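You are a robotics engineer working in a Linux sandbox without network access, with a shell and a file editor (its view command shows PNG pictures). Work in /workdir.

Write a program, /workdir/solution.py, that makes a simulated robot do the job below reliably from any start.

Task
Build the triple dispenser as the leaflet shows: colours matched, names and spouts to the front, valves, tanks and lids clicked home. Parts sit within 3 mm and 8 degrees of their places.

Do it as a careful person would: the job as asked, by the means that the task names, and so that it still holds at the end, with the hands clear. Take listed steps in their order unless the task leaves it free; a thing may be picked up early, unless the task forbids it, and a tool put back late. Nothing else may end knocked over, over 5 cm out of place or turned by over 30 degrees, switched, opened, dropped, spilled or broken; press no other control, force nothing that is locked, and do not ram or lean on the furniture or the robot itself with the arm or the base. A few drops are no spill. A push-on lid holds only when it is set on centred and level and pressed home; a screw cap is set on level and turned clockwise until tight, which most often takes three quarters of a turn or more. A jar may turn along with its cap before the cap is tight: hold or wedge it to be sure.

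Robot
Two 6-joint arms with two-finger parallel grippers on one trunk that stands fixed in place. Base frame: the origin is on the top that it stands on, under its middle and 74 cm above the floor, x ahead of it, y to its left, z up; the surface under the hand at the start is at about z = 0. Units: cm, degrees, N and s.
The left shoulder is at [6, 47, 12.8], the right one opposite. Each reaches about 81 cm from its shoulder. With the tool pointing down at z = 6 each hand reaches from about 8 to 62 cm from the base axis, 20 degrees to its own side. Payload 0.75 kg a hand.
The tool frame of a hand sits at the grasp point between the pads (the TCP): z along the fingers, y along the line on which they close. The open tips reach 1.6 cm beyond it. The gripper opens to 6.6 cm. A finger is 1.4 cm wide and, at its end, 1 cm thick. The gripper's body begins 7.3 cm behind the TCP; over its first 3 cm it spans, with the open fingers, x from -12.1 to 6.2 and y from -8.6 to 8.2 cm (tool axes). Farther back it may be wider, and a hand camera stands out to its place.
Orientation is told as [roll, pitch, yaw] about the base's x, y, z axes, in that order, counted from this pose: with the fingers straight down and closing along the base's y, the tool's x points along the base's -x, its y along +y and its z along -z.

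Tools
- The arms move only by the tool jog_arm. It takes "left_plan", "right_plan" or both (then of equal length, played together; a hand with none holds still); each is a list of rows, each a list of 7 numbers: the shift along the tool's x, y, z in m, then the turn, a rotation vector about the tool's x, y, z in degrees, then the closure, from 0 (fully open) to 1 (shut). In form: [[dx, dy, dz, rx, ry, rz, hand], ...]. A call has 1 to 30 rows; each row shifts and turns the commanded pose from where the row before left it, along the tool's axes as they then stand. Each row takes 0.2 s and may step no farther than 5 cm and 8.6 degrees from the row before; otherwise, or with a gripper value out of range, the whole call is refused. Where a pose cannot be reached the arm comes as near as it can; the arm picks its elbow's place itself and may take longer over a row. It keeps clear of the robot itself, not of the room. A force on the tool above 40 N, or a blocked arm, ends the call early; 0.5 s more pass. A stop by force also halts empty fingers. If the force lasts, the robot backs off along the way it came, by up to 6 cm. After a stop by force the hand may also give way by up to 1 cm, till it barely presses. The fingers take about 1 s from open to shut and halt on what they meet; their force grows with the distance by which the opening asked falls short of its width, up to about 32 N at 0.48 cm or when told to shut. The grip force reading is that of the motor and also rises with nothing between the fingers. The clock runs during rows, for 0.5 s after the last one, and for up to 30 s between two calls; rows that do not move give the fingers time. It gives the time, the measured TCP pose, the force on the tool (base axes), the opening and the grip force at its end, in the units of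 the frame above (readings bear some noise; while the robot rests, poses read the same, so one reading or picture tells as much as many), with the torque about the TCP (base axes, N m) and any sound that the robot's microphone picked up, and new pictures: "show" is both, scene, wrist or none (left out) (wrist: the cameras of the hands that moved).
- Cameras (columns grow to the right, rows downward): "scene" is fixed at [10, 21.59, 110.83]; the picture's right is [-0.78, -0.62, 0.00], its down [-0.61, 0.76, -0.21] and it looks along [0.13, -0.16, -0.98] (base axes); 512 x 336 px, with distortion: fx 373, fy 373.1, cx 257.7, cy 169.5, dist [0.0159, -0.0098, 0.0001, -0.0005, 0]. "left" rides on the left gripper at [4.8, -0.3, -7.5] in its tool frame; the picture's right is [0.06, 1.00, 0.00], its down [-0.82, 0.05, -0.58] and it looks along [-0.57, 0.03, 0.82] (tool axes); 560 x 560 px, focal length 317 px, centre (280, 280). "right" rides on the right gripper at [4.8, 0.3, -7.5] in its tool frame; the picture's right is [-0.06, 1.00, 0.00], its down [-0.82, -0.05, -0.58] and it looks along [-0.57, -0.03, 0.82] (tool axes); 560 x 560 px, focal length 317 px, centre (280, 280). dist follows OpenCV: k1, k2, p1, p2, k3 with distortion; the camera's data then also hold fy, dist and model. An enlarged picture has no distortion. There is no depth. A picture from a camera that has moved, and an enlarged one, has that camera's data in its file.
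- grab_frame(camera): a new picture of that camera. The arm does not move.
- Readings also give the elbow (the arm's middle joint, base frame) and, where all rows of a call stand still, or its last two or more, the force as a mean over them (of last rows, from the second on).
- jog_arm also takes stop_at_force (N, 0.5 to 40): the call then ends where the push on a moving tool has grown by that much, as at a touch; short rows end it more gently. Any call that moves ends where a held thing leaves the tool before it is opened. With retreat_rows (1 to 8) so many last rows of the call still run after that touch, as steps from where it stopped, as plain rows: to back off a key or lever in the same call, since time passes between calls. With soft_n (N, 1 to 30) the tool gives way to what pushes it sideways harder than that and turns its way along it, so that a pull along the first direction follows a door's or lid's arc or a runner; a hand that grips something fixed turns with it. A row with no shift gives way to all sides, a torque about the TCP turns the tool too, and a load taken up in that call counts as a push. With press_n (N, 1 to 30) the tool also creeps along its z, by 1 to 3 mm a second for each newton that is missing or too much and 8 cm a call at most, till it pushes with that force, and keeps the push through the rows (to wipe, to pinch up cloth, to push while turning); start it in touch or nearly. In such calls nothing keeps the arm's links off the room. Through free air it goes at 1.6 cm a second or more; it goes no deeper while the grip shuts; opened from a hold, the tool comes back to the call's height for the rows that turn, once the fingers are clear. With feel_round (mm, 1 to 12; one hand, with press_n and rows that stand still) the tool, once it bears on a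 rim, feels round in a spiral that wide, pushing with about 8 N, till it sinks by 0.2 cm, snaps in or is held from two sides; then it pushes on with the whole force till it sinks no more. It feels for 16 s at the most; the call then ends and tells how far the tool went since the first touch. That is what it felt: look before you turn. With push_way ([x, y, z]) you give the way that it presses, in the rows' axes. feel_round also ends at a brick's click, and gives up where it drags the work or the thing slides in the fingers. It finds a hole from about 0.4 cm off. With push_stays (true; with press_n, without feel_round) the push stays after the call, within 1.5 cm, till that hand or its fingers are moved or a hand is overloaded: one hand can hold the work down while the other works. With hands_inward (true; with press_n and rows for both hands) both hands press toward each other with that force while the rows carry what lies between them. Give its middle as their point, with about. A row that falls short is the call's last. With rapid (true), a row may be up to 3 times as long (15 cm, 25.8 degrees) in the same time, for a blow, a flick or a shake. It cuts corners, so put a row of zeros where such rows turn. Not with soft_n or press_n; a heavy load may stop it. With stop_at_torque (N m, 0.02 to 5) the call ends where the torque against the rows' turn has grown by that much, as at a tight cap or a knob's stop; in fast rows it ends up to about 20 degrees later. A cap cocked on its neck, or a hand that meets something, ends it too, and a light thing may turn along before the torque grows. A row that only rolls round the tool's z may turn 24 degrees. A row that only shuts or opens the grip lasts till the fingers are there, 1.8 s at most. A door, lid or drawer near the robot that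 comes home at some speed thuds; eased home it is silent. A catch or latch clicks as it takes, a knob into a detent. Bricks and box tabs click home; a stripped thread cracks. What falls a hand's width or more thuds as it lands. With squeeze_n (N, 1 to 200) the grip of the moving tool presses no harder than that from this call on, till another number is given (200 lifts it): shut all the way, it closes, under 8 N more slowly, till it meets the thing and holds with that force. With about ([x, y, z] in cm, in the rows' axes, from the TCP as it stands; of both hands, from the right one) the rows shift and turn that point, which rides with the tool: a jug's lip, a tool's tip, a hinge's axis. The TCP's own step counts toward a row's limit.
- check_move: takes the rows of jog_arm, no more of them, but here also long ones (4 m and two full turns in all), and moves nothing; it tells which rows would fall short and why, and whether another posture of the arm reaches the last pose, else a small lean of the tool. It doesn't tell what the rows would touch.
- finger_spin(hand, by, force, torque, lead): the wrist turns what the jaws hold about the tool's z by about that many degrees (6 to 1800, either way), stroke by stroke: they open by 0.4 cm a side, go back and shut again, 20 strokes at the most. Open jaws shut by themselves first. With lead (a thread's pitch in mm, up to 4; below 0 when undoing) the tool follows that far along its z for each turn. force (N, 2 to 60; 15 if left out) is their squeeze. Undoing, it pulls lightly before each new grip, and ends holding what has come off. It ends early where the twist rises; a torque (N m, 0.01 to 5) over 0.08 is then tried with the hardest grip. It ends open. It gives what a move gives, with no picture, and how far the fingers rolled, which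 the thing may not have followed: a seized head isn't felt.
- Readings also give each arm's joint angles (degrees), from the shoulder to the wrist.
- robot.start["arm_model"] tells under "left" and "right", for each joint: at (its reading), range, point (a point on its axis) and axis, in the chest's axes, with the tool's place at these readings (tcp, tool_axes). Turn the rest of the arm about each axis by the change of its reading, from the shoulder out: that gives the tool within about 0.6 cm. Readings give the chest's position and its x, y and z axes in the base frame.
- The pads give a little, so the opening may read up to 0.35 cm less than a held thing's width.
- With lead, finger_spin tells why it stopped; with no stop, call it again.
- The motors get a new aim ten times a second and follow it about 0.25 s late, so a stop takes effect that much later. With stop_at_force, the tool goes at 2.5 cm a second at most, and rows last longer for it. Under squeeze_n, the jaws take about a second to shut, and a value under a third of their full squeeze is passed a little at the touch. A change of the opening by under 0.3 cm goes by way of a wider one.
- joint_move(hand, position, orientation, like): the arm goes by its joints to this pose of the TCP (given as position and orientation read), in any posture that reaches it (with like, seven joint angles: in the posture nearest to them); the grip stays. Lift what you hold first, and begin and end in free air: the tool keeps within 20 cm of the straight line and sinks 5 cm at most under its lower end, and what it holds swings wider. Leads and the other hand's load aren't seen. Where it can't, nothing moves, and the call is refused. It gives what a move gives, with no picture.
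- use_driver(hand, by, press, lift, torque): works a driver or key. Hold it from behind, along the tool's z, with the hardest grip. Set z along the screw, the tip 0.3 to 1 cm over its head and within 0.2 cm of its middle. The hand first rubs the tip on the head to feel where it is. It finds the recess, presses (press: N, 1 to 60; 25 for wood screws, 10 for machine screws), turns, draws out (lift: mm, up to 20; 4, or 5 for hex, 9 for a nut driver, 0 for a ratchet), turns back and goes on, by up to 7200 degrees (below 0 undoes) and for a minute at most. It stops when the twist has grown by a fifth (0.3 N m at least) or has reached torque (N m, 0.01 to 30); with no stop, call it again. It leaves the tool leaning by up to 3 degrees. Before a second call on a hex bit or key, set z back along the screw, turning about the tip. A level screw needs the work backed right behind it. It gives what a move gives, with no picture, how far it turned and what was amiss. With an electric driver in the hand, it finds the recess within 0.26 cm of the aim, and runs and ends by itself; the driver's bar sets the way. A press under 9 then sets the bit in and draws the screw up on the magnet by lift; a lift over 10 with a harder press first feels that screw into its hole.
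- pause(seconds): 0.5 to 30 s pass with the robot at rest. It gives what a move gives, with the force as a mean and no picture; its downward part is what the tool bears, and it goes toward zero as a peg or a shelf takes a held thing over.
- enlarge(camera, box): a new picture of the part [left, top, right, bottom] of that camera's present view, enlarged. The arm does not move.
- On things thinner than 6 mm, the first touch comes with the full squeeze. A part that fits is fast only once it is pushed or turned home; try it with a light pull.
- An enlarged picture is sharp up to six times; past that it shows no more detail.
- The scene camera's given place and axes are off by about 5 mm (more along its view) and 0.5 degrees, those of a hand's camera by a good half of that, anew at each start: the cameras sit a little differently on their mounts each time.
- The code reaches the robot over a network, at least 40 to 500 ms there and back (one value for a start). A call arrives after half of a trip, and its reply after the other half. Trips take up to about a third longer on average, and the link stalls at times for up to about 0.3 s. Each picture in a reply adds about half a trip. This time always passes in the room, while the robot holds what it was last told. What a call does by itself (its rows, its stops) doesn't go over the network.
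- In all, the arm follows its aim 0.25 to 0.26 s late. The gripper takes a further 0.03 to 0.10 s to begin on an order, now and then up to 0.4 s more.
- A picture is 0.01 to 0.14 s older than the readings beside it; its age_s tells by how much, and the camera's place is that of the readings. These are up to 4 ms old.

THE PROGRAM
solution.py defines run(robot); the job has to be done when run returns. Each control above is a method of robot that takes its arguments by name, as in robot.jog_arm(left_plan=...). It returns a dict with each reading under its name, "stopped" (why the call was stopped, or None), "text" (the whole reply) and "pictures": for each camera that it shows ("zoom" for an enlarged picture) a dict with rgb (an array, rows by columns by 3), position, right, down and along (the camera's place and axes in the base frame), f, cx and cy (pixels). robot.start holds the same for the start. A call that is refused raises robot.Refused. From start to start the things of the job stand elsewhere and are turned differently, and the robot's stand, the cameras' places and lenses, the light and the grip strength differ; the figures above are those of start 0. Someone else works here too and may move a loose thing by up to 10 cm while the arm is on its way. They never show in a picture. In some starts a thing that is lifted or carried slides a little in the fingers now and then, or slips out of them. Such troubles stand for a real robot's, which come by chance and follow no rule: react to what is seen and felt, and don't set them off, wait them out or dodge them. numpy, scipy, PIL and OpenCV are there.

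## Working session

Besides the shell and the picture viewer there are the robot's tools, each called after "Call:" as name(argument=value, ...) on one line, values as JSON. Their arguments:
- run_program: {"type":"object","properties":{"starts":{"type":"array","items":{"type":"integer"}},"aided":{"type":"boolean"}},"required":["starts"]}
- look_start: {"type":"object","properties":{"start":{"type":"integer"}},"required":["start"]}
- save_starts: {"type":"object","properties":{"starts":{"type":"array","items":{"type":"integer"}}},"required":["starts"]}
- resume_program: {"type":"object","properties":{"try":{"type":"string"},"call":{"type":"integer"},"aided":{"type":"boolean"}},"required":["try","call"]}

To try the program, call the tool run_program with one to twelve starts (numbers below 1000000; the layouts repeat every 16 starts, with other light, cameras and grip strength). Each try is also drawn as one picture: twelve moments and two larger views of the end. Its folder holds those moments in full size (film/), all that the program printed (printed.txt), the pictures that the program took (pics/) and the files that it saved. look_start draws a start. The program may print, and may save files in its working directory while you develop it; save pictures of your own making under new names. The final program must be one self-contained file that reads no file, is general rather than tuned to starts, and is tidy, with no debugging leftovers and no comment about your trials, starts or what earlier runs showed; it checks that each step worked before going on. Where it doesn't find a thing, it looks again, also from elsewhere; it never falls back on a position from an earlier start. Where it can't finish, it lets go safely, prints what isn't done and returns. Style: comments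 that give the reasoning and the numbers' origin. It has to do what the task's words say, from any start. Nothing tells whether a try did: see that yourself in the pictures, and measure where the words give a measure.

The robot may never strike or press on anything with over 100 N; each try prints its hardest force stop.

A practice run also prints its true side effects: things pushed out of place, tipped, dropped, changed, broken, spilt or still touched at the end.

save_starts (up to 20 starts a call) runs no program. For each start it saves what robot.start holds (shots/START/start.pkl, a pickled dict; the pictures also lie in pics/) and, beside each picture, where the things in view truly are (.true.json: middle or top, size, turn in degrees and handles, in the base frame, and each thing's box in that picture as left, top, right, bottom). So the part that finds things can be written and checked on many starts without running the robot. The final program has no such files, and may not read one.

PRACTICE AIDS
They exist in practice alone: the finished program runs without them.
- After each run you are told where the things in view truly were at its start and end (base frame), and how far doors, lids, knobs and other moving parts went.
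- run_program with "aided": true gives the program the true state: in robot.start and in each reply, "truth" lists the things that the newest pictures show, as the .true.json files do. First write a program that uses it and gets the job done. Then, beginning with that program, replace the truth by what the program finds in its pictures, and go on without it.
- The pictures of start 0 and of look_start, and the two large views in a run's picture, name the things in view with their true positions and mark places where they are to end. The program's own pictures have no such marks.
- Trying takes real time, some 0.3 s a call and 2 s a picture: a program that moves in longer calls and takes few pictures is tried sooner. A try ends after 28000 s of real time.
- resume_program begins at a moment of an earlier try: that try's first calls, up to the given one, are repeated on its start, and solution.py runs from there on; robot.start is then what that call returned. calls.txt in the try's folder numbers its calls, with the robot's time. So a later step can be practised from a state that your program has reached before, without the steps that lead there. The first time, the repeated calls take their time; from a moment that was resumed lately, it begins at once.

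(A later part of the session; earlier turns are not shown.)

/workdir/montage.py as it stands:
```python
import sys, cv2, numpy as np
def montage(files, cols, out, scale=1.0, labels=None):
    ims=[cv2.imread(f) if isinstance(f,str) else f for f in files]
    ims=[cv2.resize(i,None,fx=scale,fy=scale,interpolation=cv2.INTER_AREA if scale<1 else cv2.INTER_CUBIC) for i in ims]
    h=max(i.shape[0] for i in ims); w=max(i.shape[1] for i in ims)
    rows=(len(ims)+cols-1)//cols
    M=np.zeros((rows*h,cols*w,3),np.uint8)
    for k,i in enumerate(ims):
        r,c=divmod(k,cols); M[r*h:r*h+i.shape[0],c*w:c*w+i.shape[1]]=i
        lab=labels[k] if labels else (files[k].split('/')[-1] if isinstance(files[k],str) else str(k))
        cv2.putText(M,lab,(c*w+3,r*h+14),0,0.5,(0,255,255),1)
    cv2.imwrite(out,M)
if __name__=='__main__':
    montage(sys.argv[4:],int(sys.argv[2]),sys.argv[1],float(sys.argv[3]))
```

Call:
run_program(starts=[12], aided=true)

```text
start 12: the program ran to its end; ended at 348 s after 274 calls; force stops 0; side effects: none; picture: runs/009_start12/film.png
truly, at the start (base frame, cm): name plate middle [17.5, 3.0, 1.2], turned -28.0 degrees; rubber seal middle [25.0, 48.5, 0.5], turned 35.0 degrees; strainer middle [50.3, 24.6, 1.5], turned -146.0 degrees; name plate middle [54.1, -11.5, 1.2], turned -109.0 degrees; rubber seal middle [43.5, 23.2, 0.5], turned -110.0 degrees; strainer middle [45.4, 1.8, 1.5], turned -66.0 degrees; name plate middle [23.6, -10.6, 1.2], turned -144.0 degrees; rubber seal middle [21.0, 21.3, 0.5], turned -178.0 degrees; strainer middle [35.1, -21.1, 1.5], turned -72.0 degrees; dosing valve middle [21.7, 37.0, 2.6], turned -4.0 degrees; dispenser tank middle [57.3, 36.2, 4.0], turned -86.0 degrees; tank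 lid middle [50.7, -29.9, 1.2], turned -25.0 degrees; dosing valve middle [30.9, 30.5, 2.6], turned -103.0 degrees; dispenser tank middle [54.5, 47.3, 4.0], turned -63.0 degrees; tank lid middle [31.9, -9.7, 1.2], turned -67.0 degrees; dosing valve middle [30.3, 39.6, 2.6], turned -79.0 degrees
truly, at the end (base frame, cm): name plate middle [17.5, 3.0, 1.2], turned -28.0 degrees; rubber seal middle [25.0, 48.5, 0.5], turned 35.0 degrees; strainer middle [37.8, -12.7, 2.6], turned -170.0 degrees; name plate middle [54.1, -11.5, 1.2], turned -109.0 degrees; rubber seal middle [43.5, 23.2, 0.5], turned -110.0 degrees; strainer middle [45.4, 1.8, 1.5], turned -66.0 degrees; name plate middle [27.3, 1.5, 1.8], turned -91.0 degrees; rubber seal middle [21.0, 21.3, 0.5], turned -178.0 degrees; strainer middle [35.1, -21.1, 1.5], turned -72.0 degrees; dosing valve middle [21.7, 37.0, 2.6], turned -4.0 degrees; dispenser tank middle [57.3, 36.2, 4.0], turned -86.0 degrees; tank lid middle [50.7, -29.9, 1.2], turned -25.0 degrees; dosing valve middle [30.9, 30.5, 2.6], turned -103.0 degrees; dispenser tank middle [54.5, 47.3, 4.0], turned -63.0 degrees; tank lid middle [27.9, -9.1, 1.2], turned -84.0 degrees; dosing valve middle [35.2, -3.2, 5.0], turned 91.0 degrees
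2.05] [-0.04  0.26] F [5.5, 8.4, 2.1] [6.29, 7.67, 1.38] w 5.34   
  1.70 t318 [-0.07 -0.14  1.73] [-0.01  0.35] F [3.0, 4.2, -0.2] [4.81, 6.67, 1.0] w 5.34   
  1.45 t319 [-0.02 -0.13  1.68] [0.05 0.15] F [5.6, 6.8, 1.6] [5.39, 7.08, 1.63] w 5.34   
  1.20 t321 [-0.03 -0.13  1.37] [0.05 0.15] F [5.4, 7.1, 1.5] [5.64, 7.93, 2.29] w 5.34   
  0.95 t322 [-0.04 -0.1   1.32] [0.22 0.02] F [5.0, 7.9, 2.8] [5.98, 7.83, 3.06] w 5.34   
  0.70 t323 [-0.05 -0.05  1.29] [ 0.37 -0.21] F [5.6, 6.9, 2.0] [5.67, 7.62, 3.35] w 5.34   
  0.45 t324 [-0.09 -0.08  0.96] [ 0.3 -0.1] F [5.8, 5.8, 1.0] [4.93, 6.25, 1.7] w 5.34   
  0.20 t325 [-0.08 -0.06  0.82] [ 0.29 -0.18] F [5.5, 5.6, 1.4] [4.47, 6.08, 2.0] w 5.34   
  -0.05 t326 [-0.09 -0.03  0.62] [ 0.48 -0.23] F [4.7, 7.2, 4.1] [4.59, 6.25, 3.83] w 5.34  {'heard': 'snap'} 
  -0.30 t328 [-0.09 -0.03  0.62] [ 0.55 -0.34] F [5.0, 6.6, 5.6] [5.13, 5.79, 5.46] w 5.34   
  -0.55 t329 [-0.12  0.02  0.63] [ 0.72 -0.48] F [3.0, 4.3, 5.1] [3.53, 4.55, 5.27] w 5.34  {'heard': 'pop, snap'} 
  -0.80 t330 [-0.11  0.04  0.63] [ 0.87 -0.7 ] F [4.0, 5.7, 7.0] [3.92, 4.87, 7.74] w 5.34   
  -1.05 t331 [-0.13  0.05  0.63] [ 1.02 -0.93] F [4.2, 5.0, 7.8] [4.53, 5.29, 8.34] w 5.34   
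  -1.30 t332 [-0.11  0.09  0.63] [ 1.19 -1.06] F [3.3, 3.7, 8.9] [2.69, 3.42, 8.13] w 5.34   
  -1.55 t334 [-0.06  0.14  0.67] [ 1.38 -1.11] F [2.7, 2.6, 10.1] [2.75, 2.99, 10.29] w 5.34   
  -1.80 t335 [-0.07  0.15  0.68] [ 1.58 -1.54] F [2.9, 3.2, 12.9] [2.93, 2.99, 12.19] w 5.34   
  -2.05 t336 [-0.06  0.17  0.68] [ 1.58 -1.54] F [1.5, -0.4, 10.8] [0.99, 0.61, 10.86] w 5.34   
  -2.30 t337 [-0.04  0.26  0.63] [ 1.84 -1.69] F [2.1, 2.2, 12.5] [1.76, 1.74, 13.49] w 5.34  {'heard': 'pop'} 
  -2.55 t338 [-0.01  0.29  0.62] [ 1.99 -1.92] F [2.5, 1.4, 14.3] [1.88, 1.63, 14.72] w 5.34   
  -2.80 t339 [0.03 0.34 0.6 ] [ 2.14 -2.14] F [1.3, 1.4, 15.7] [1.84, 1.04, 15.91] w 5.34   
   fit 62 36 266 0.55 [-0.15  0.    0.1   0.17 -0.16  0.06] [0.02 0.03 0.05 0.17 0.19 0.13]
   fit 63 1 87 0.84 [-0.05 -0.12  0.04 -2.95  1.11 -0.06] [0.01 0.02 0.02 0.53 0.45 0.69]
pressed t339 [0.02 0.1  0.57] [-0.76 -1.03] F [1.3, 1.4, 15.7] [1.84, 1.04, 15.91] w 5.34   
eased t341 [-0.24 -0.19  2.28] [-2.3  -0.28] F [-5.1, -5.4, -3.7] [-4.93, -6.05, -2.9] w 5.34   
   fit 64 36 438 0.50 [-0.05  0.15 -0.04  0.25  0.16  0.43] [0.02 0.04 0.05 0.11 0.13 0.08]
   fit 65 1 84 0.00 [ 0.03  0.8   0.61  3.64 -0.53  0.54] [0.25 0.25 0.35 2.02 2.04 2.02]
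placed [-0.21  0.64  2.86  1.33 -0.82  0.03]
```

View /workdir/runs/009_start12/film.png

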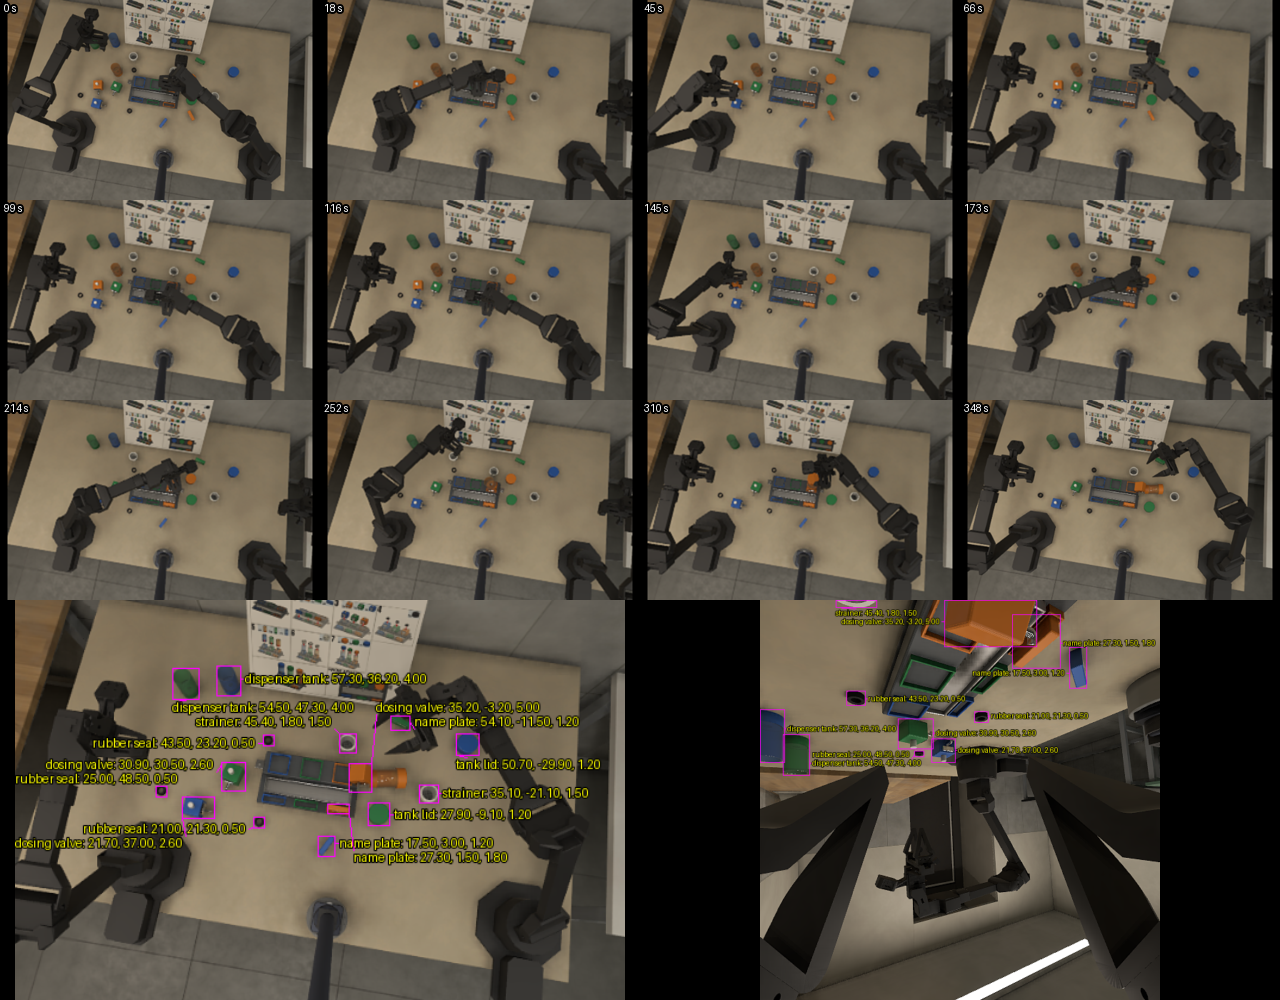

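```bash
cd /workdir && head -100 runs/009_start12/printed.txt | cut -c1-170 | sed -e 's/F \[[^]]*\]//' 
```

```text
base [36.35  9.78 -0.1  -0.27] n 18
blue [('left', np.float64(2.5)), ('left', np.float64(2.9)), ('left', np.float64(0.0)), ('left', np.float64(0.1)), ('left', np.float64(0.0)), (None, inf)]
green [('right', np.float64(4.9)), ('left', np.float64(1.7)), ('left', np.float64(0.0)), ('left', np.float64(0.0)), ('left', np.float64(0.0)), ('left', np.float64(1.6))]
orange [('right', np.float64(2.4)), ('left', np.float64(1.7)), ('left', np.float64(0.4)), ('left', np.float64(0.7)), ('left', np.float64(1.2)), ('right', np.float64(1.3))
== orange plate right [ 0.  0. 90.] 89.72776922279695
   fit 1 1 51 1.00 [ 0.    0.07 -0.12  0.06 -0.02 -0.2 ] [0.03 0.04 0.12 0.61 0.64 0.43]
   fit 2 1 66 1.00 [ 0.07  0.05 -0.02  0.08 -0.18 -0.08] [0.02 0.03 0.07 0.57 0.56 0.29]
picked w 1.29 [ 0.02  0.01 -0.01  0.17 -0.12  0.02]
   fit 3 1 54 1.00 [ 0.01  0.04  0.04 -0.15 -0.13  0.14] [0.02 0.03 0.04 1.29 0.52 0.27]
hover t98 [-0.08 -0.01  3.38] [-0.07  0.28]  None w 1.29   
   fit 4 26 248 0.76 [-0.04  0.06 -0.04 -0.17 -0.04 -0.2 ] [0.01 0.01 0.05 0.12 0.32 0.06]
   fit 5 1 49 0.59 [ 0.01 -0.03  0.07  0.11  0.03  0.19] [0.03 0.03 0.04 0.95 0.69 0.32]
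seen t98 [-0.07 -0.15  3.49] [0.13 0.33]  None w 1.29   
at t99 [-0.05  0.01  2.  ] [ 0.04 -0.25]  None w 1.29   
   fit 6 26 252 0.70 [ 0.04 -0.03  0.03 -0.24 -0.03 -0.06] [0.01 0.01 0.05 0.11 0.34 0.05]
   fit 7 1 36 0.44 [-0.01  0.03 -0.02 -0.04  0.   -0.1 ] [0.03 0.06 0.06 0.9  0.69 0.38]
seen t99 [-0.1  -0.02  1.98] [ 0.22 -0.22]  None w 1.29   
at t102 [-0.   -0.02  1.17] [-0.09  0.  ]  None w 1.29   
   fit 8 26 259 0.65 [ 0.03  0.04 -0.01  0.1  -0.07 -0.07] [0.01 0.01 0.04 0.11 0.32 0.05]
   fit 9 1 36 0.25 [-0.    0.02 -0.01 -0.01 -0.    0.19] [0.03 0.03 0.09 0.99 0.69 0.55]
seen t102 [-0.06 -0.05  1.17] [-0.04 -0.02]  None w 1.29   
ready t106 [-0.05 -0.09  1.05] [-0.15  0.12]  None w 1.29   
  0.86 t107 [-0.02 -0.05  1.05] [-0.05  0.12]  [-2.26, -3.94, 0.28] w 1.29   
  0.61 t108 [0.02 0.12 0.96] [0.25 0.01]  [-1.37, -3.14, 0.96] w 1.29   
  0.36 t109 [0.1  0.25 0.8 ] [ 0.55 -0.09]  [-0.45, -0.02, 1.5] w 1.29   
  0.11 t111 [0.1  0.24 0.65] [ 0.45 -0.09]  [-0.8, -2.16, 4.65] w 1.29   
  -0.14 t112 [0.13 0.23 0.63] [ 0.46 -0.09]  [-1.33, -2.19, 8.3] w 1.29   
  -0.39 t113 [0.18 0.2  0.55] [ 0.56 -0.1 ]  [-1.83, -4.82, 14.16] w 1.29   
  -0.64 t114 [0.18 0.19 0.54] [ 0.55 -0.1 ]  [-1.47, -4.72, 15.65] w 1.29   
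  -0.89 t115 [0.19 0.14 0.4 ] [ 0.55 -0.1 ]  [-2.21, -6.4, 17.29] w 1.3   
  -1.14 t116 [0.19 0.12 0.34] [ 0.55 -0.1 ]  [-3.44, -9.84, 17.55] w 1.29   
  -1.39 t118 [0.18 0.08 0.17] [ 0.55 -0.11]  [-3.64, -10.94, 17.78] w 1.29   
  -1.64 t119 [0.19 0.07 0.16] [ 0.55 -0.11]  [-6.25, -16.32, 20.66] w 1.29   
  -1.89 t120 [0.19 0.08 0.15] [ 0.55 -0.11]  [-6.51, -15.82, 23.79] w 1.3   
  -2.14 t121 [0.19 0.07 0.1 ] [ 0.66 -0.21]  [-7.31, -16.05, 24.46] w 1.3   
  -2.39 t122 [0.19 0.13 0.05] [ 0.76 -0.21]  [-8.21, -17.96, 24.23] w 1.3   
  -2.64 t124 [ 0.2   0.29 -0.13] [ 1.16 -0.32]  [-6.39, -14.38, 25.33] w 1.3   
  -2.89 t125 [ 0.2   0.34 -0.19] [ 1.36 -0.42]  [-7.03, -15.29, 25.46] w 1.3   
  -3.14 t126 [ 0.21  0.41 -0.38] [ 1.35 -0.53]  [-7.11, -13.8, 29.56] w 1.31   
   fit 10 26 270 0.60 [ 0.01 -0.01 -0.05  0.15 -0.03 -0.09] [0.01 0.01 0.04 0.1  0.3  0.05]
   fit 11 1 56 0.32 [ 0.64 -0.85 -0.11 -3.72 -2.27 -0.77] [0.04 0.11 0.13 1.69 0.7  0.54]
pressed t126 [ 0.13  0.36 -0.33] [ 1.39 -0.66]  [-7.11, -13.8, 29.56] w 1.31   
eased t128 [ 0.07  0.29 -0.13] [ 0.62 -0.16]  [-2.59, -4.86, -0.06] w 1.3   
   fit 12 26 513 0.76 [-0.07  0.07 -0.02 -0.    0.12  0.15] [0.01 0.01 0.01 0.07 0.12 0.05]
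   fit 13 1 53 0.51 [-0.47 -0.58 -0.16 -2.37  2.57  0.06] [0.01 0.14 0.24 1.99 1.25 0.48]
placed [-0.4  -0.29 -0.3  -1.75  2.41  0.04]
== orange valve left [0. 0. 0.] -0.31517226245901664
   fit 14 4 79 0.89 [ 0.43  0.56 -0.08  1.37 -0.77  1.98] [0.04 0.03 0.07 0.44 0.46 0.5 ]
   fit 15 4 107 0.94 [ 0.11  0.03  0.1  -0.16  0.09  0.18] [0.02 0.02 0.03 0.33 0.38 0.34]
picked w 4.53 [ 0.05  0.   -0.07  0.08 -0.27  0.45]
   fit 16 4 145 0.77 [-0.   -0.02  0.1  -0.67  1.59  0.42] [0.02 0.02 0.01 0.26 0.31 0.24]
hover t149 [0.46 0.2  2.68] [ 1.04 -0.47]  None w 4.53   
   fit 17 27 184 0.79 [ 0.51  0.17 -0.05  0.17 -1.42  0.12] [0.02 0.02 0.02 0.23 0.35 0.08]
   fit 18 4 138 0.78 [-0.03 -0.01  0.01 -0.2   0.28 -0.02] [0.02 0.02 0.01 0.25 0.31 0.24]
seen t149 [-0.01  0.03  2.74] [0.8  0.15]  None w 4.53   
at t153 [-0.16  0.06  1.09] [0.47 0.36]  None w 4.53   
   fit 19 27 131 0.95 [ 0.08 -0.02 -0.01 -0.23 -0.34  0.1 ] [0.02 0.02 0.02 0.22 0.35 0.08]
   fit 20 4 133 0.79 [-0.02 -0.    0.01 -0.04  0.24  0.04] [0.02 0.02 0.02 0.27 0.32 0.25]
seen t153 [-0.25  0.07  1.08] [0.57 0.63]  None w 4.53   
at t156 [-0.01 -0.04  1.13] [0.11 0.11]  None w 4.53   
   fit 21 27 137 0.85 [ 0.02 -0.02 -0.01 -0.21  0.05  0.07] [0.02 0.02 0.02 0.21 0.34 0.08]
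   fit 22 4 135 0.76 [-0.    0.    0.    0.06  0.03 -0.01] [0.02 0.02 0.02 0.27 0.33 0.25]
seen t156 [-0.06 -0.06  1.11] [0.23 0.19]  None w 4.53   
ready t160 [-0.11  0.04  0.82] [0.02 0.1 ]  None w 4.53   
  0.71 t161 [-0.09  0.09  0.64] [-0.08 -0.02]  [6.3, -9.94, -0.56] w 4.53   
  0.46 t162 [-0.07  0.12  0.51] [-0.18 -0.13]  [6.52, -9.84, 0.2] w 4.53   
  0.21 t163 [-0.03  0.09  0.53] [-0.28 -0.23]  [4.74, -7.23, -0.07] w 4.53   
  -0.04 t164 [0.05 0.03 0.4 ] [-0.48 -0.44]  [5.26, -7.85, 0.3] w 4.53   
  -0.29 t166 [0.07 0.06 0.25] [-0.59 -0.45]  [5.44, -8.14, 0.34] w 4.53   
  -0.54 t167 [0.08 0.05 0.09] [-0.69 -0.56]  [5.06, -7.96, 0.81] w 4.53   
  -0.79 t168 [0.1  0.04 0.06] [-0.78 -0.67]  [4.77, -7.9, 4.19] w 4.53   
  -1.04 t169 [0.13 0.02 0.06] [-0.88 -0.77]  [3.87, -7.26, 6.08] w 4.53   
  -1.29 t170 [ 0.17 -0.03  0.08] [-1.09 -0.88]  [3.24, -5.86, 7.59] w 4.53   
  -1.54 t171 [ 0.19 -0.05  0.09] [-1.39 -0.99]  [3.68, -6.12, 8.81] w 4.52   
  -1.79 t172 [ 0.2  -0.05  0.08] [-1.49 -1.1 ]  [3.57, -5.02, 9.84] w 4.52   
  -2.04 t174 [ 0.21 -0.05  0.08] [-1.49 -1.1 ]  [0.99, -1.76, 8.66] w 4.52   
  -2.29 t175 [ 0.25 -0.06  0.05] [-1.69 -1.31]  [1.87, -3.47, 12.58] w 4.52   
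  -2.54 t176 [ 0.26 -0.06  0.02] [-1.79 -1.32]  [1.54, -2.4, 13.69] w 4.52   
  -2.79 t177 [ 0.33 -0.04 -0.13] [-1.97 -1.62]  [0.48, -1.4, 13.5] w 4.48  {'heard': 'snap'} 
  -3.04 t178 [ 0.35 -0.04 -0.14] [-1.96 -1.72]  [-0.42, -0.46, 14.27] w 4.48   
  -3.29 t180 [ 0.36 -0.05 -0.15] [-1.96 -1.73]  [-1.49, 1.04, 15.76] w 4.51   
  -3.54 t181 [ 0.38 -0.05 -0.15] [-2.05 -1.93]  [-2.35, 1.26, 19.54] w 4.51   
  -3.79 t182 [ 0.4  -0.05 -0.16] [-2.15 -2.04]  [-2.8, 2.49, 21.61] w 4.51   
  -4.04 t183 [ 0.41 -0.07 -0.17] [-2.45 -2.25]  [-2.91, 1.99, 22.05] w 4.52   
  -4.29 t184 [ 0.42 -0.07 -0.18] [-2.45 -2.25]  [-5.83, 6.94, 22.86] w 4.52   
  -4.54 t185 [ 0.43 -0.06 -0.18] [-2.44 -2.35]  [-6.62, 7.83, 26.65] w 4.52   
   fit 23 27 133 0.73 [ 0.2   0.05  0.05 -0.03 -0.84  0.1 ] [0.02 0.01 0.03 0.23 0.35 0.09]
   fit 24 4 121 0.74 [-0.24  0.07  0.13  1.59  4.9  -0.31] [0.02 0.02 0.02 0.27 0.37 0.26]
pressed t185 [ 0.02 -0.03 -0.11] [-0.8  2.7]  [-6.62, 7.83, 26.65] w 4.52   
eased t187 [-0.21  0.28  0.85] [1.   3.89]  [-3.24, 4.34, -1.98] w 4.51  {'heard': 'pop'} 
   fit 25 27 371 0.68 [-0.06 -0.1  -0.   -0.35  0.34 -0.39] [0.02 0.02 0.02 0.17 0.26 0.08]
   fit 26 4 90 0.98 [ 0.21 -0.31 -0.82 -1.31 -0.76 -0.15] [0.04 0.03 0.04 0.53 0.61 0.4 ]
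placed [-0.05 -0.01  0.01 -0.31  3.12 -0.21]
no move seal
== orange tank left [ -2.09  -7.82 -29.95] -59.89199797767887
   fit 27 1 85 0.71 [ 0.21  0.51 -0.01  0.83 -0.39  2.17] [0.04 0.04 0.05 0.34 0.34 3.74]
   fit 28 1 96 0.86 [-0.06 -0.17  0.02 -0.62  0.67  0.18] [0.02 0.02 0.03 0.2  0.22 1.83]
picked w 4.65 [ 0.01 -0.02 -0.01 -0.17 -0.19 -0.33]
   fit 29 1 129 0.88 [ 0.08 -0.12  0.04 -0.35  0.73 -0.04] [0.01 0.01 0.01 0.14 0.19 0.69]
hover t206 [-0.2  -0.1   4.02] [ 0.13 -0.28]  None w 4.65   
```

```bash
cd /workdir && sed -n '101,200p' runs/009_start12/printed.txt | grep -v '   fit' | cut -c1-150 | sed -e 's/F \[[^]]*\]//' -e 's/  */ /g' | head -75; grep '   fit' runs/009_start12/printed.txt | sed -n '29,63p' | cut -c8-66 | sed 's/  */ /g' | paste - -; cd runs/009_start12; python3 ../../montage.py ../../v/a.png 4 0.7 o003.jpg o008.jpg o009.jpg o013.jpg o021.jpg o022.jpg o029.jpg o034.jpg o035.jpg o047.jpg o048.jpg o061.jpg
```

```text
seen t206 [-0.21 0.07 3.87] [ 0.45 -0.15] None w 4.65 
at t207 [0.01 0.09 2.86] [ 0.36 -0.01] None w 4.65 
seen t207 [-0.03 0.12 2.8 ] [0.53 0.05] None w 4.65 
at t211 [0.01 0.08 1.81] [0.13 0.25] None w 4.65 
seen t211 [ 0.06 -0.04 1.68] [-0.67 -0.2 ] None w 4.65 
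ready t214 [-0.27 -0.12 1.55] [-0.15 0.54] None w 4.65 
 1.65 t215 [-0.24 -0.12 1.38] [-0.21 0.45] [4.72, -7.52, 1.6] w 4.65 
 1.40 t217 [-0.24 -0.14 1.18] [-0.21 0.45] [4.25, -7.55, 1.75] w 4.65 
 1.15 t218 [-0.28 -0.1 0.83] [-0.16 0.54] [4.22, -6.9, 1.65] w 4.65 
 0.90 t219 [-0.31 -0.08 0.54] [-0.16 0.53] [4.39, -7.5, 1.27] w 4.65 
 0.65 t220 [-0.24 -0.1 0.44] [-0.27 0.36] [5.31, -9.16, 3.99] w 4.65 
 0.40 t221 [-0.24 -0.07 0.37] [-0.29 0.14] [5.12, -7.56, 5.08] w 4.65 {'heard': 'snap'} 
 0.15 t222 [-0.23 -0.09 0.37] [-0.34 0.05] [3.22, -5.45, 4.27] w 4.65 
 -0.10 t224 [-0.2 -0.1 0.37] [-0.5 -0.21] [3.2, -6.39, 7.9] w 4.65 
 -0.35 t225 [-0.18 -0.11 0.37] [-0.6 -0.38] [3.13, -5.58, 8.73] w 4.65 
 -0.60 t226 [-0.16 -0.13 0.37] [-0.81 -0.73] [3.25, -5.52, 10.01] w 4.65 
 -0.85 t227 [-0.15 -0.13 0.37] [-0.87 -0.82] [2.1, -4.41, 10.7] w 4.65 
 -1.10 t228 [-0.11 -0.15 0.37] [-0.97 -0.99] [0.62, -2.74, 12.7] w 4.65 
 -1.35 t230 [-0.07 -0.16 0.37] [-1.04 -1.3 ] [1.44, -2.76, 13.5] w 4.65 
 -1.60 t231 [-0.04 -0.18 0.38] [-1.15 -1.47] [0.93, -2.88, 14.27] w 4.65 
 -1.85 t232 [ 0.02 -0.22 0.37] [-1.3 -1.73] [0.55, -2.33, 15.84] w 4.65 
 -2.10 t233 [ 0.06 -0.23 0.37] [-1.56 -2.16] [0.53, -2.45, 17.18] w 4.65 
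 -2.35 t234 [ 0.11 -0.24 0.36] [-1.59 -2.39] [-0.05, -2.1, 18.26] w 4.65 
 -2.60 t235 [ 0.16 -0.29 0.37] [-1.74 -2.64] [-0.39, -1.3, 19.45] w 4.65 
 -2.85 t237 [ 0.21 -0.31 0.38] [-1.9 -2.9] [0.22, -1.65, 20.14] w 4.65 
 -3.10 t238 [ 0.25 -0.33 0.37] [-1.95 -2.99] [-1.55, 0.36, 20.02] w 4.65 
 -3.35 t239 [ 0.38 -0.43 0.34] [-2.16 -3.33] [-0.75, -1.48, 22.71] w 4.62 
 -3.60 t240 [ 0.6 -0.2 -0.26] [-1.99 -3.44] [0.76, -1.0, 21.3] w 4.67 {'heard': 'snap'} 
pressed t240 [ 0.07 -0.1 0.16] [-0.6 -1.27] [0.76, -1.0, 21.3] w 4.67 {'heard': 'snap'} 
eased t242 [-0.75 0.29 1.11] [0.76 1.65] [-2.1, 4.05, -3.69] w 4.65 {'heard': 'pop, pop'} 
placed [-1.49 1.58 0.46 5.29 -0.14 0.56]
== strainer left [ -2.09 -7.82 -29.95] -59.94624529245265
picked w 4.55 [-0.03 -0.02 -0.19 -0.3 0.09 -0.26]
hover t262 [-0.13 0. 4.95] [ 0.31 -0.54] None w 4.55 
seen t262 [-0.14 0.12 4.89] [ 0.5 -0.04] None w 4.55 
at t265 [0.02 0.08 3.45] [ 0.14 -0.13] None w 4.55 
seen t265 [-0.06 0.06 3.49] [0.1 0.11] None w 4.55 
at t268 [ 0.07 -0.09 2.88] [-0.4 -0.61] None w 4.55 
seen t268 [ 0.08 -0.13 3.05] [-2.35 -4.15] None w 4.55 
ready t272 [-0.08 0.06 2.19] [ 0.03 -0.05] None w 4.55 
 2.05 t273 [0. 0.13 1.87] [ 0.11 -0.09] [2.27, -3.0, 25.42] w 4.46 
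 1.80 t275 [0.21 0.08 1.73] [ 0.04 -0.4 ] [2.59, -3.9, 21.38] w 4.47 {'heard': 'pop'} 
 1.55 t276 [-0.04 0.04 0.21] [0.53 1.06] [1.65, -3.23, 15.4] w 4.47 {'heard': 'snap'} 
 1.30 t277 [-0.05 0.04 0.2 ] [0.53 1.06] [0.2, -1.12, 18.85] w 4.46 
 1.05 t278 [-0.09 0.06 0.16] [0.53 1.07] [2.09, -4.16, 22.45] w 4.46 
 0.80 t279 [-0.08 0.05 0.15] [0.37 0.81] [1.31, -2.99, 25.0] w 4.47 
 0.55 t280 [-0.04 0.03 0.15] [0.32 0.73] [0.49, -2.02, 26.21] w 4.47 
 0.30 t282 [-0.05 0.04 0.15] [0.17 0.47] [0.76, -3.05, 28.16] w 4.47 
pressed t282 [-0.11 0.05 0.16] [0.21 0.48] [0.76, -3.05, 28.16] w 4.47 
eased t283 [-0.05 0.04 0.15] [0.17 0.47] [0.68, -2.33, 27.77] w 4.47 
placed [ 0.1 0.15 0.49 -0.27 0.59 0.7 ]
== orange lid right [ 15.69 -20.45 73.83] 105.00436842763372
picked w 5.34 [-0.03 -0.01 -0.06 -0.2 0.08 -0.1 ]
hover t307 [-0.22 -0.02 5.55] [ 0.14 -0.49] None w 5.34 
seen t307 [-0.3 -0.06 5.58] [ 0.09 -0.45] None w 5.34 
at t309 [0.03 0.04 3.56] [-0.32 0.08] None w 5.34 
seen t309 [-0.05 0. 3.55] [0.23 0.13] None w 5.34 
at t312 [0.08 0.01 2.42] [0.02 0.12] None w 5.34 
seen t312 [ 0. -0.01 2.4 ] [-0.26 0.29] None w 5.34 
ready t314 [-0.02 0.01 2.58] [-0.14 0.27] None w 5.34 
 2.45 t315 [-0.03 -0.12 2.46] [-0.14 0.28] [6.29, 8.11, 1.68] w 5.34 
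 2.20 t316 [ 0.05 -0.07 2.42] [0.01 0.06] [5.75, 7.28, 1.78] w 5.34 
 1.95 t317 [-0.01 -0.12 2.05] [-0.04 0.26] [6.29, 7.67, 1.38] w 5.34 
 1.70 t318 [-0.07 -0.14 1.73] [-0.01 0.35] [4.81, 6.67, 1.0] w 5.34 
 1.45 t319 [-0.02 -0.13 1.68] [0.05 0.15] [5.39, 7.08, 1.63] w 5.34 
 1.20 t321 [-0.03 -0.13 1.37] [0.05 0.15] [5.64, 7.93, 2.29] w 5.34 
 0.95 t322 [-0.04 -0.1 1.32] [0.22 0.02] [5.98, 7.83, 3.06] w 5.34 
 0.70 t323 [-0.05 -0.05 1.29] [ 0.37 -0.21] [5.67, 7.62, 3.35] w 5.34 
29 1 129 0.88 [ 0.08 -0.12 0.04 -0.35 0.73 -0.04] [0.01 0	30 31 172 0.74 [-0.12 -0.14 0.12 -0.37 0.4 -0.42] [0.02 
31 1 107 0.80 [-0.02 0.02 0. 0.08 0.16 0.1 ] [0.03 0	32 31 174 0.72 [-0.05 -0.01 0.1 -0. 0.11 -0.1 ] [0.02 
33 1 105 0.77 [-0. 0.01 -0. 0.1 0.07 0.1 ] [0.04 0	34 31 179 0.68 [-0.02 -0.01 0.1 -0.06 0.08 -0.01] [0.02 
35 1 104 0.84 [ 0.08 -0.12 -0.03 -0.84 -0.45 0.11] [0.03 0	36 31 170 0.65 [ 0.17 0. -0.35 0.21 -0.63 0.51] [0.02 
37 1 106 0.78 [-0.28 0.19 0.12 1.41 2.11 0.03] [0.03 0	38 31 218 0.63 [-0.19 -0.11 0.21 -0.41 0.41 -0.39] [0.02 
39 1 84 0.55 [-0.72 1.28 -0.69 4.53 -1.77 0.93] [0.05 0.	40 4 107 0.90 [ 0.14 1. -0.22 2.84 0.02 -0.27] [0.03 0
41 4 124 0.94 [ 0.06 -0.06 -0.07 -0.17 0.1 -0.53] [0.03 0	42 4 152 0.62 [-0.05 0.01 0.08 0.17 1.17 0.11] [0.05 0
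43 32 187 0.65 [-0.06 -0.14 0.04 -0.26 0.04 -0.61] [0.02 	44 4 153 0.52 [-0.04 0.01 0.03 -0.03 0.47 -0.01] [0.04 0
45 32 191 0.60 [ 0.02 0.04 -0.04 0.02 0.2 -0.36] [0.02 	46 4 153 0.52 [-0.02 0. 0.01 -0.09 0.3 -0. ] [0.04 0
47 32 189 0.40 [ 0.03 0. -0. 0.09 0.15 -0.13] [0.02 	48 4 156 0.58 [ 0.06 -0.04 0.18 -1.89 -3.56 -0.06] [0.04 0
49 32 238 0.50 [ 0.15 0.02 -0.32 0.08 -0.18 0.37] [0.01 	50 4 164 0.29 [ 0.21 -0.1 0.65 -1.57 -3.23 0.09] [0.08 0
51 32 256 0.43 [ 0.15 0. -0.33 0.14 -0.17 0.12] [0.02 	52 4 132 0.77 [ 0.15 0.11 0.34 -0.44 0.12 -0.01] [0.05 0
53 1 79 1.00 [-0.21 0.04 0.29 0.66 0.21 0.43] [0.01 0.	54 1 96 1.00 [ 0.06 0.02 0.01 -0.02 0.04 -0.24] [0.01 0.
55 1 110 0.85 [ 0.01 0.07 0.01 -0.34 0.47 0.01] [0.01 0	56 36 292 0.49 [-0.29 0.17 -0.03 0.37 -0.11 0.31] [0.03 
57 1 107 0.80 [-0.01 -0.01 0.01 -0.11 0.08 -0.02] [0.01 0	58 36 277 0.40 [-0.2 -0. -0.01 0.31 0.22 -0.03] [0.03 
59 1 108 0.85 [-0. -0. -0. 0.42 0.09 0.04] [0.01 0	60 36 263 0.54 [-0.18 0.01 0.02 0.23 0.06 0.02] [0.03 
61 1 107 0.85 [ 0. 0.01 0. -0.35 0.21 0.01] [0.01 0	62 36 266 0.55 [-0.15 0. 0.1 0.17 -0.16 0.06] [0.02 
63 1 87 0.84 [-0.05 -0.12 0.04 -2.95 1.11 -0.06] [0.01 0.	
```

View /workdir/v/a.png

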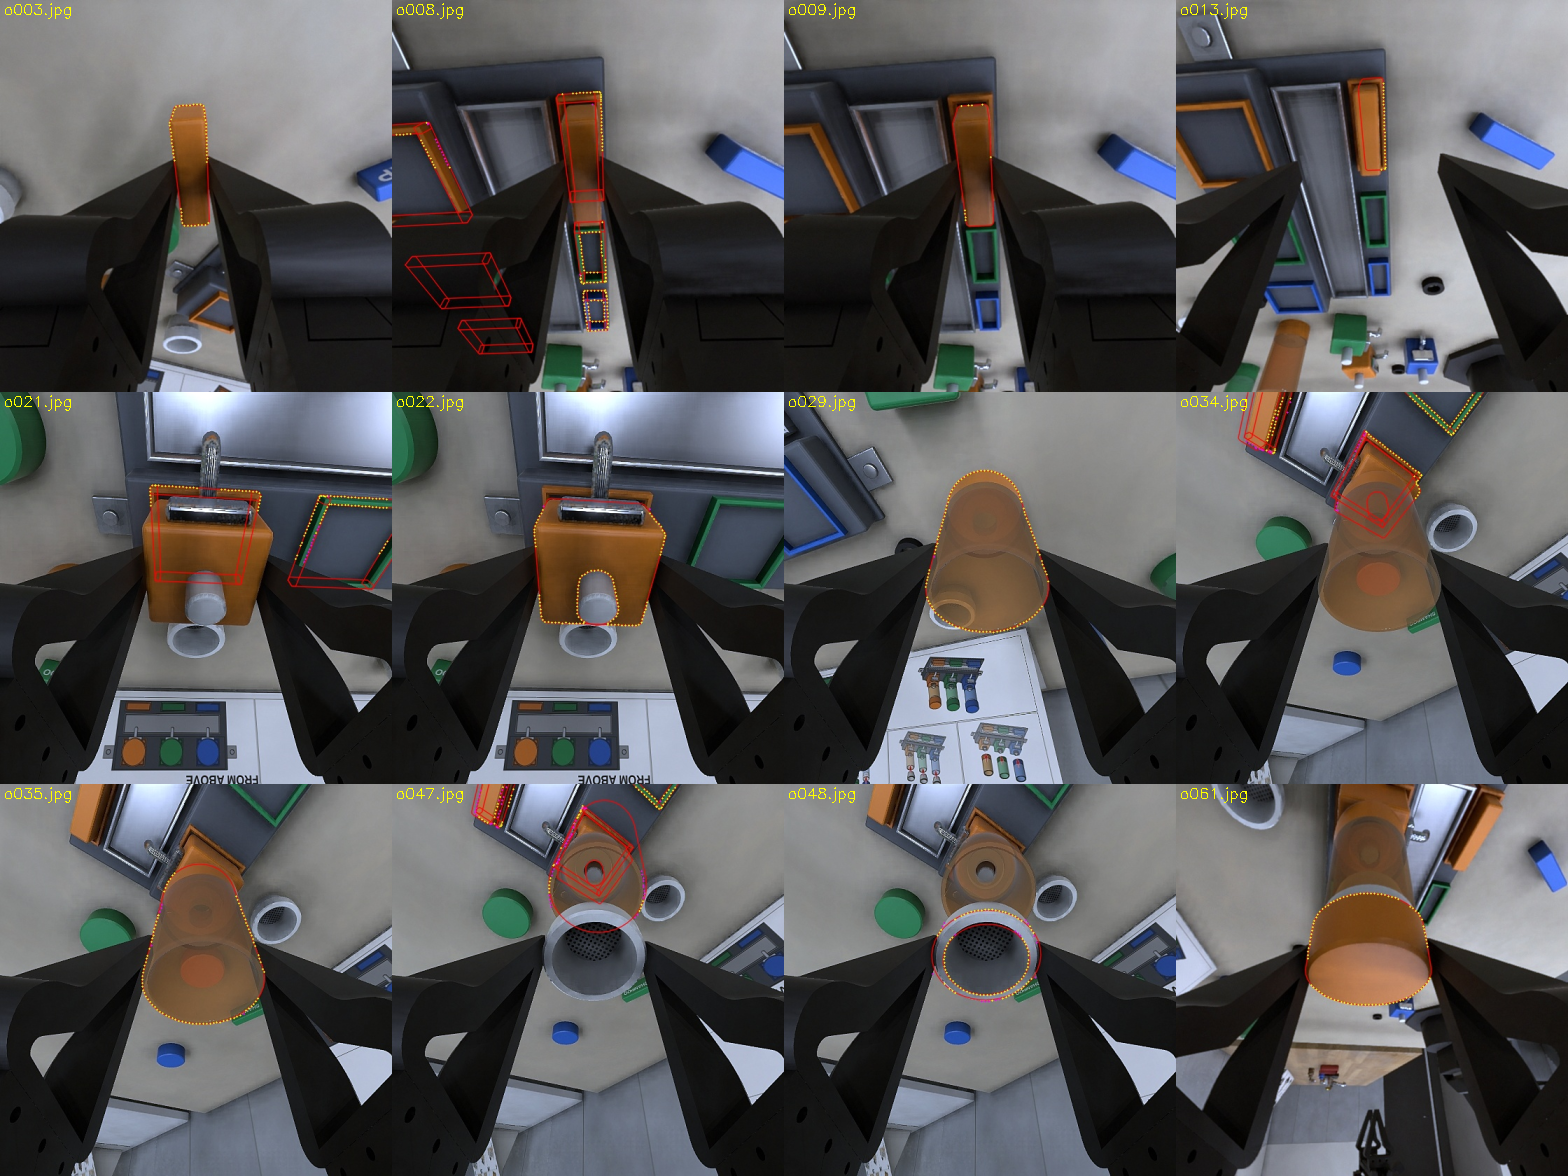

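```bash
cd /workdir && ls && wc -l src/*.py dev/*.py && cat build.py
```

```text
an1.pkl
an1.py
an1.txt
an2.py
base0.pkl
build.py
cal.pkl
cal_base.py
cal_fing.py
cal_fing2.py
chk.py
dbg.py
dev
montage.py
pics
rect.py
runs
shots
solution.py
src
start0
t.py
v
   81 src/10_geom.py
  136 src/20_models.py
  217 src/30_vision.py
  205 src/40_arm.py
  245 src/50_eye.py
  169 src/60_plan.py
  166 src/70_scene.py
   68 src/80_job.py
   11 dev/dlib.py
   26 dev/e1.py
   31 dev/e2.py
   18 dev/e3.py
   29 dev/e4.py
   17 dev/e5.py
   51 dev/e6.py
   19 dev/kin.py
   86 dev/vcore.py
   46 dev/xlib.py
 1621 total
import glob,sys
# usage: build.py [dev script] : src/*.py (without 9x files when a dev script is given) -> solution.py
files=sorted(glob.glob('/workdir/src/*.py'))
if len(sys.argv)>1: files=[f for f in files if not f.split('/')[-1].startswith('99')]+sys.argv[1:]
open('/workdir/solution.py','w').write(''.join(open(f).read() for f in files))
compile(open('/workdir/solution.py').read(),'solution.py','exec')
```

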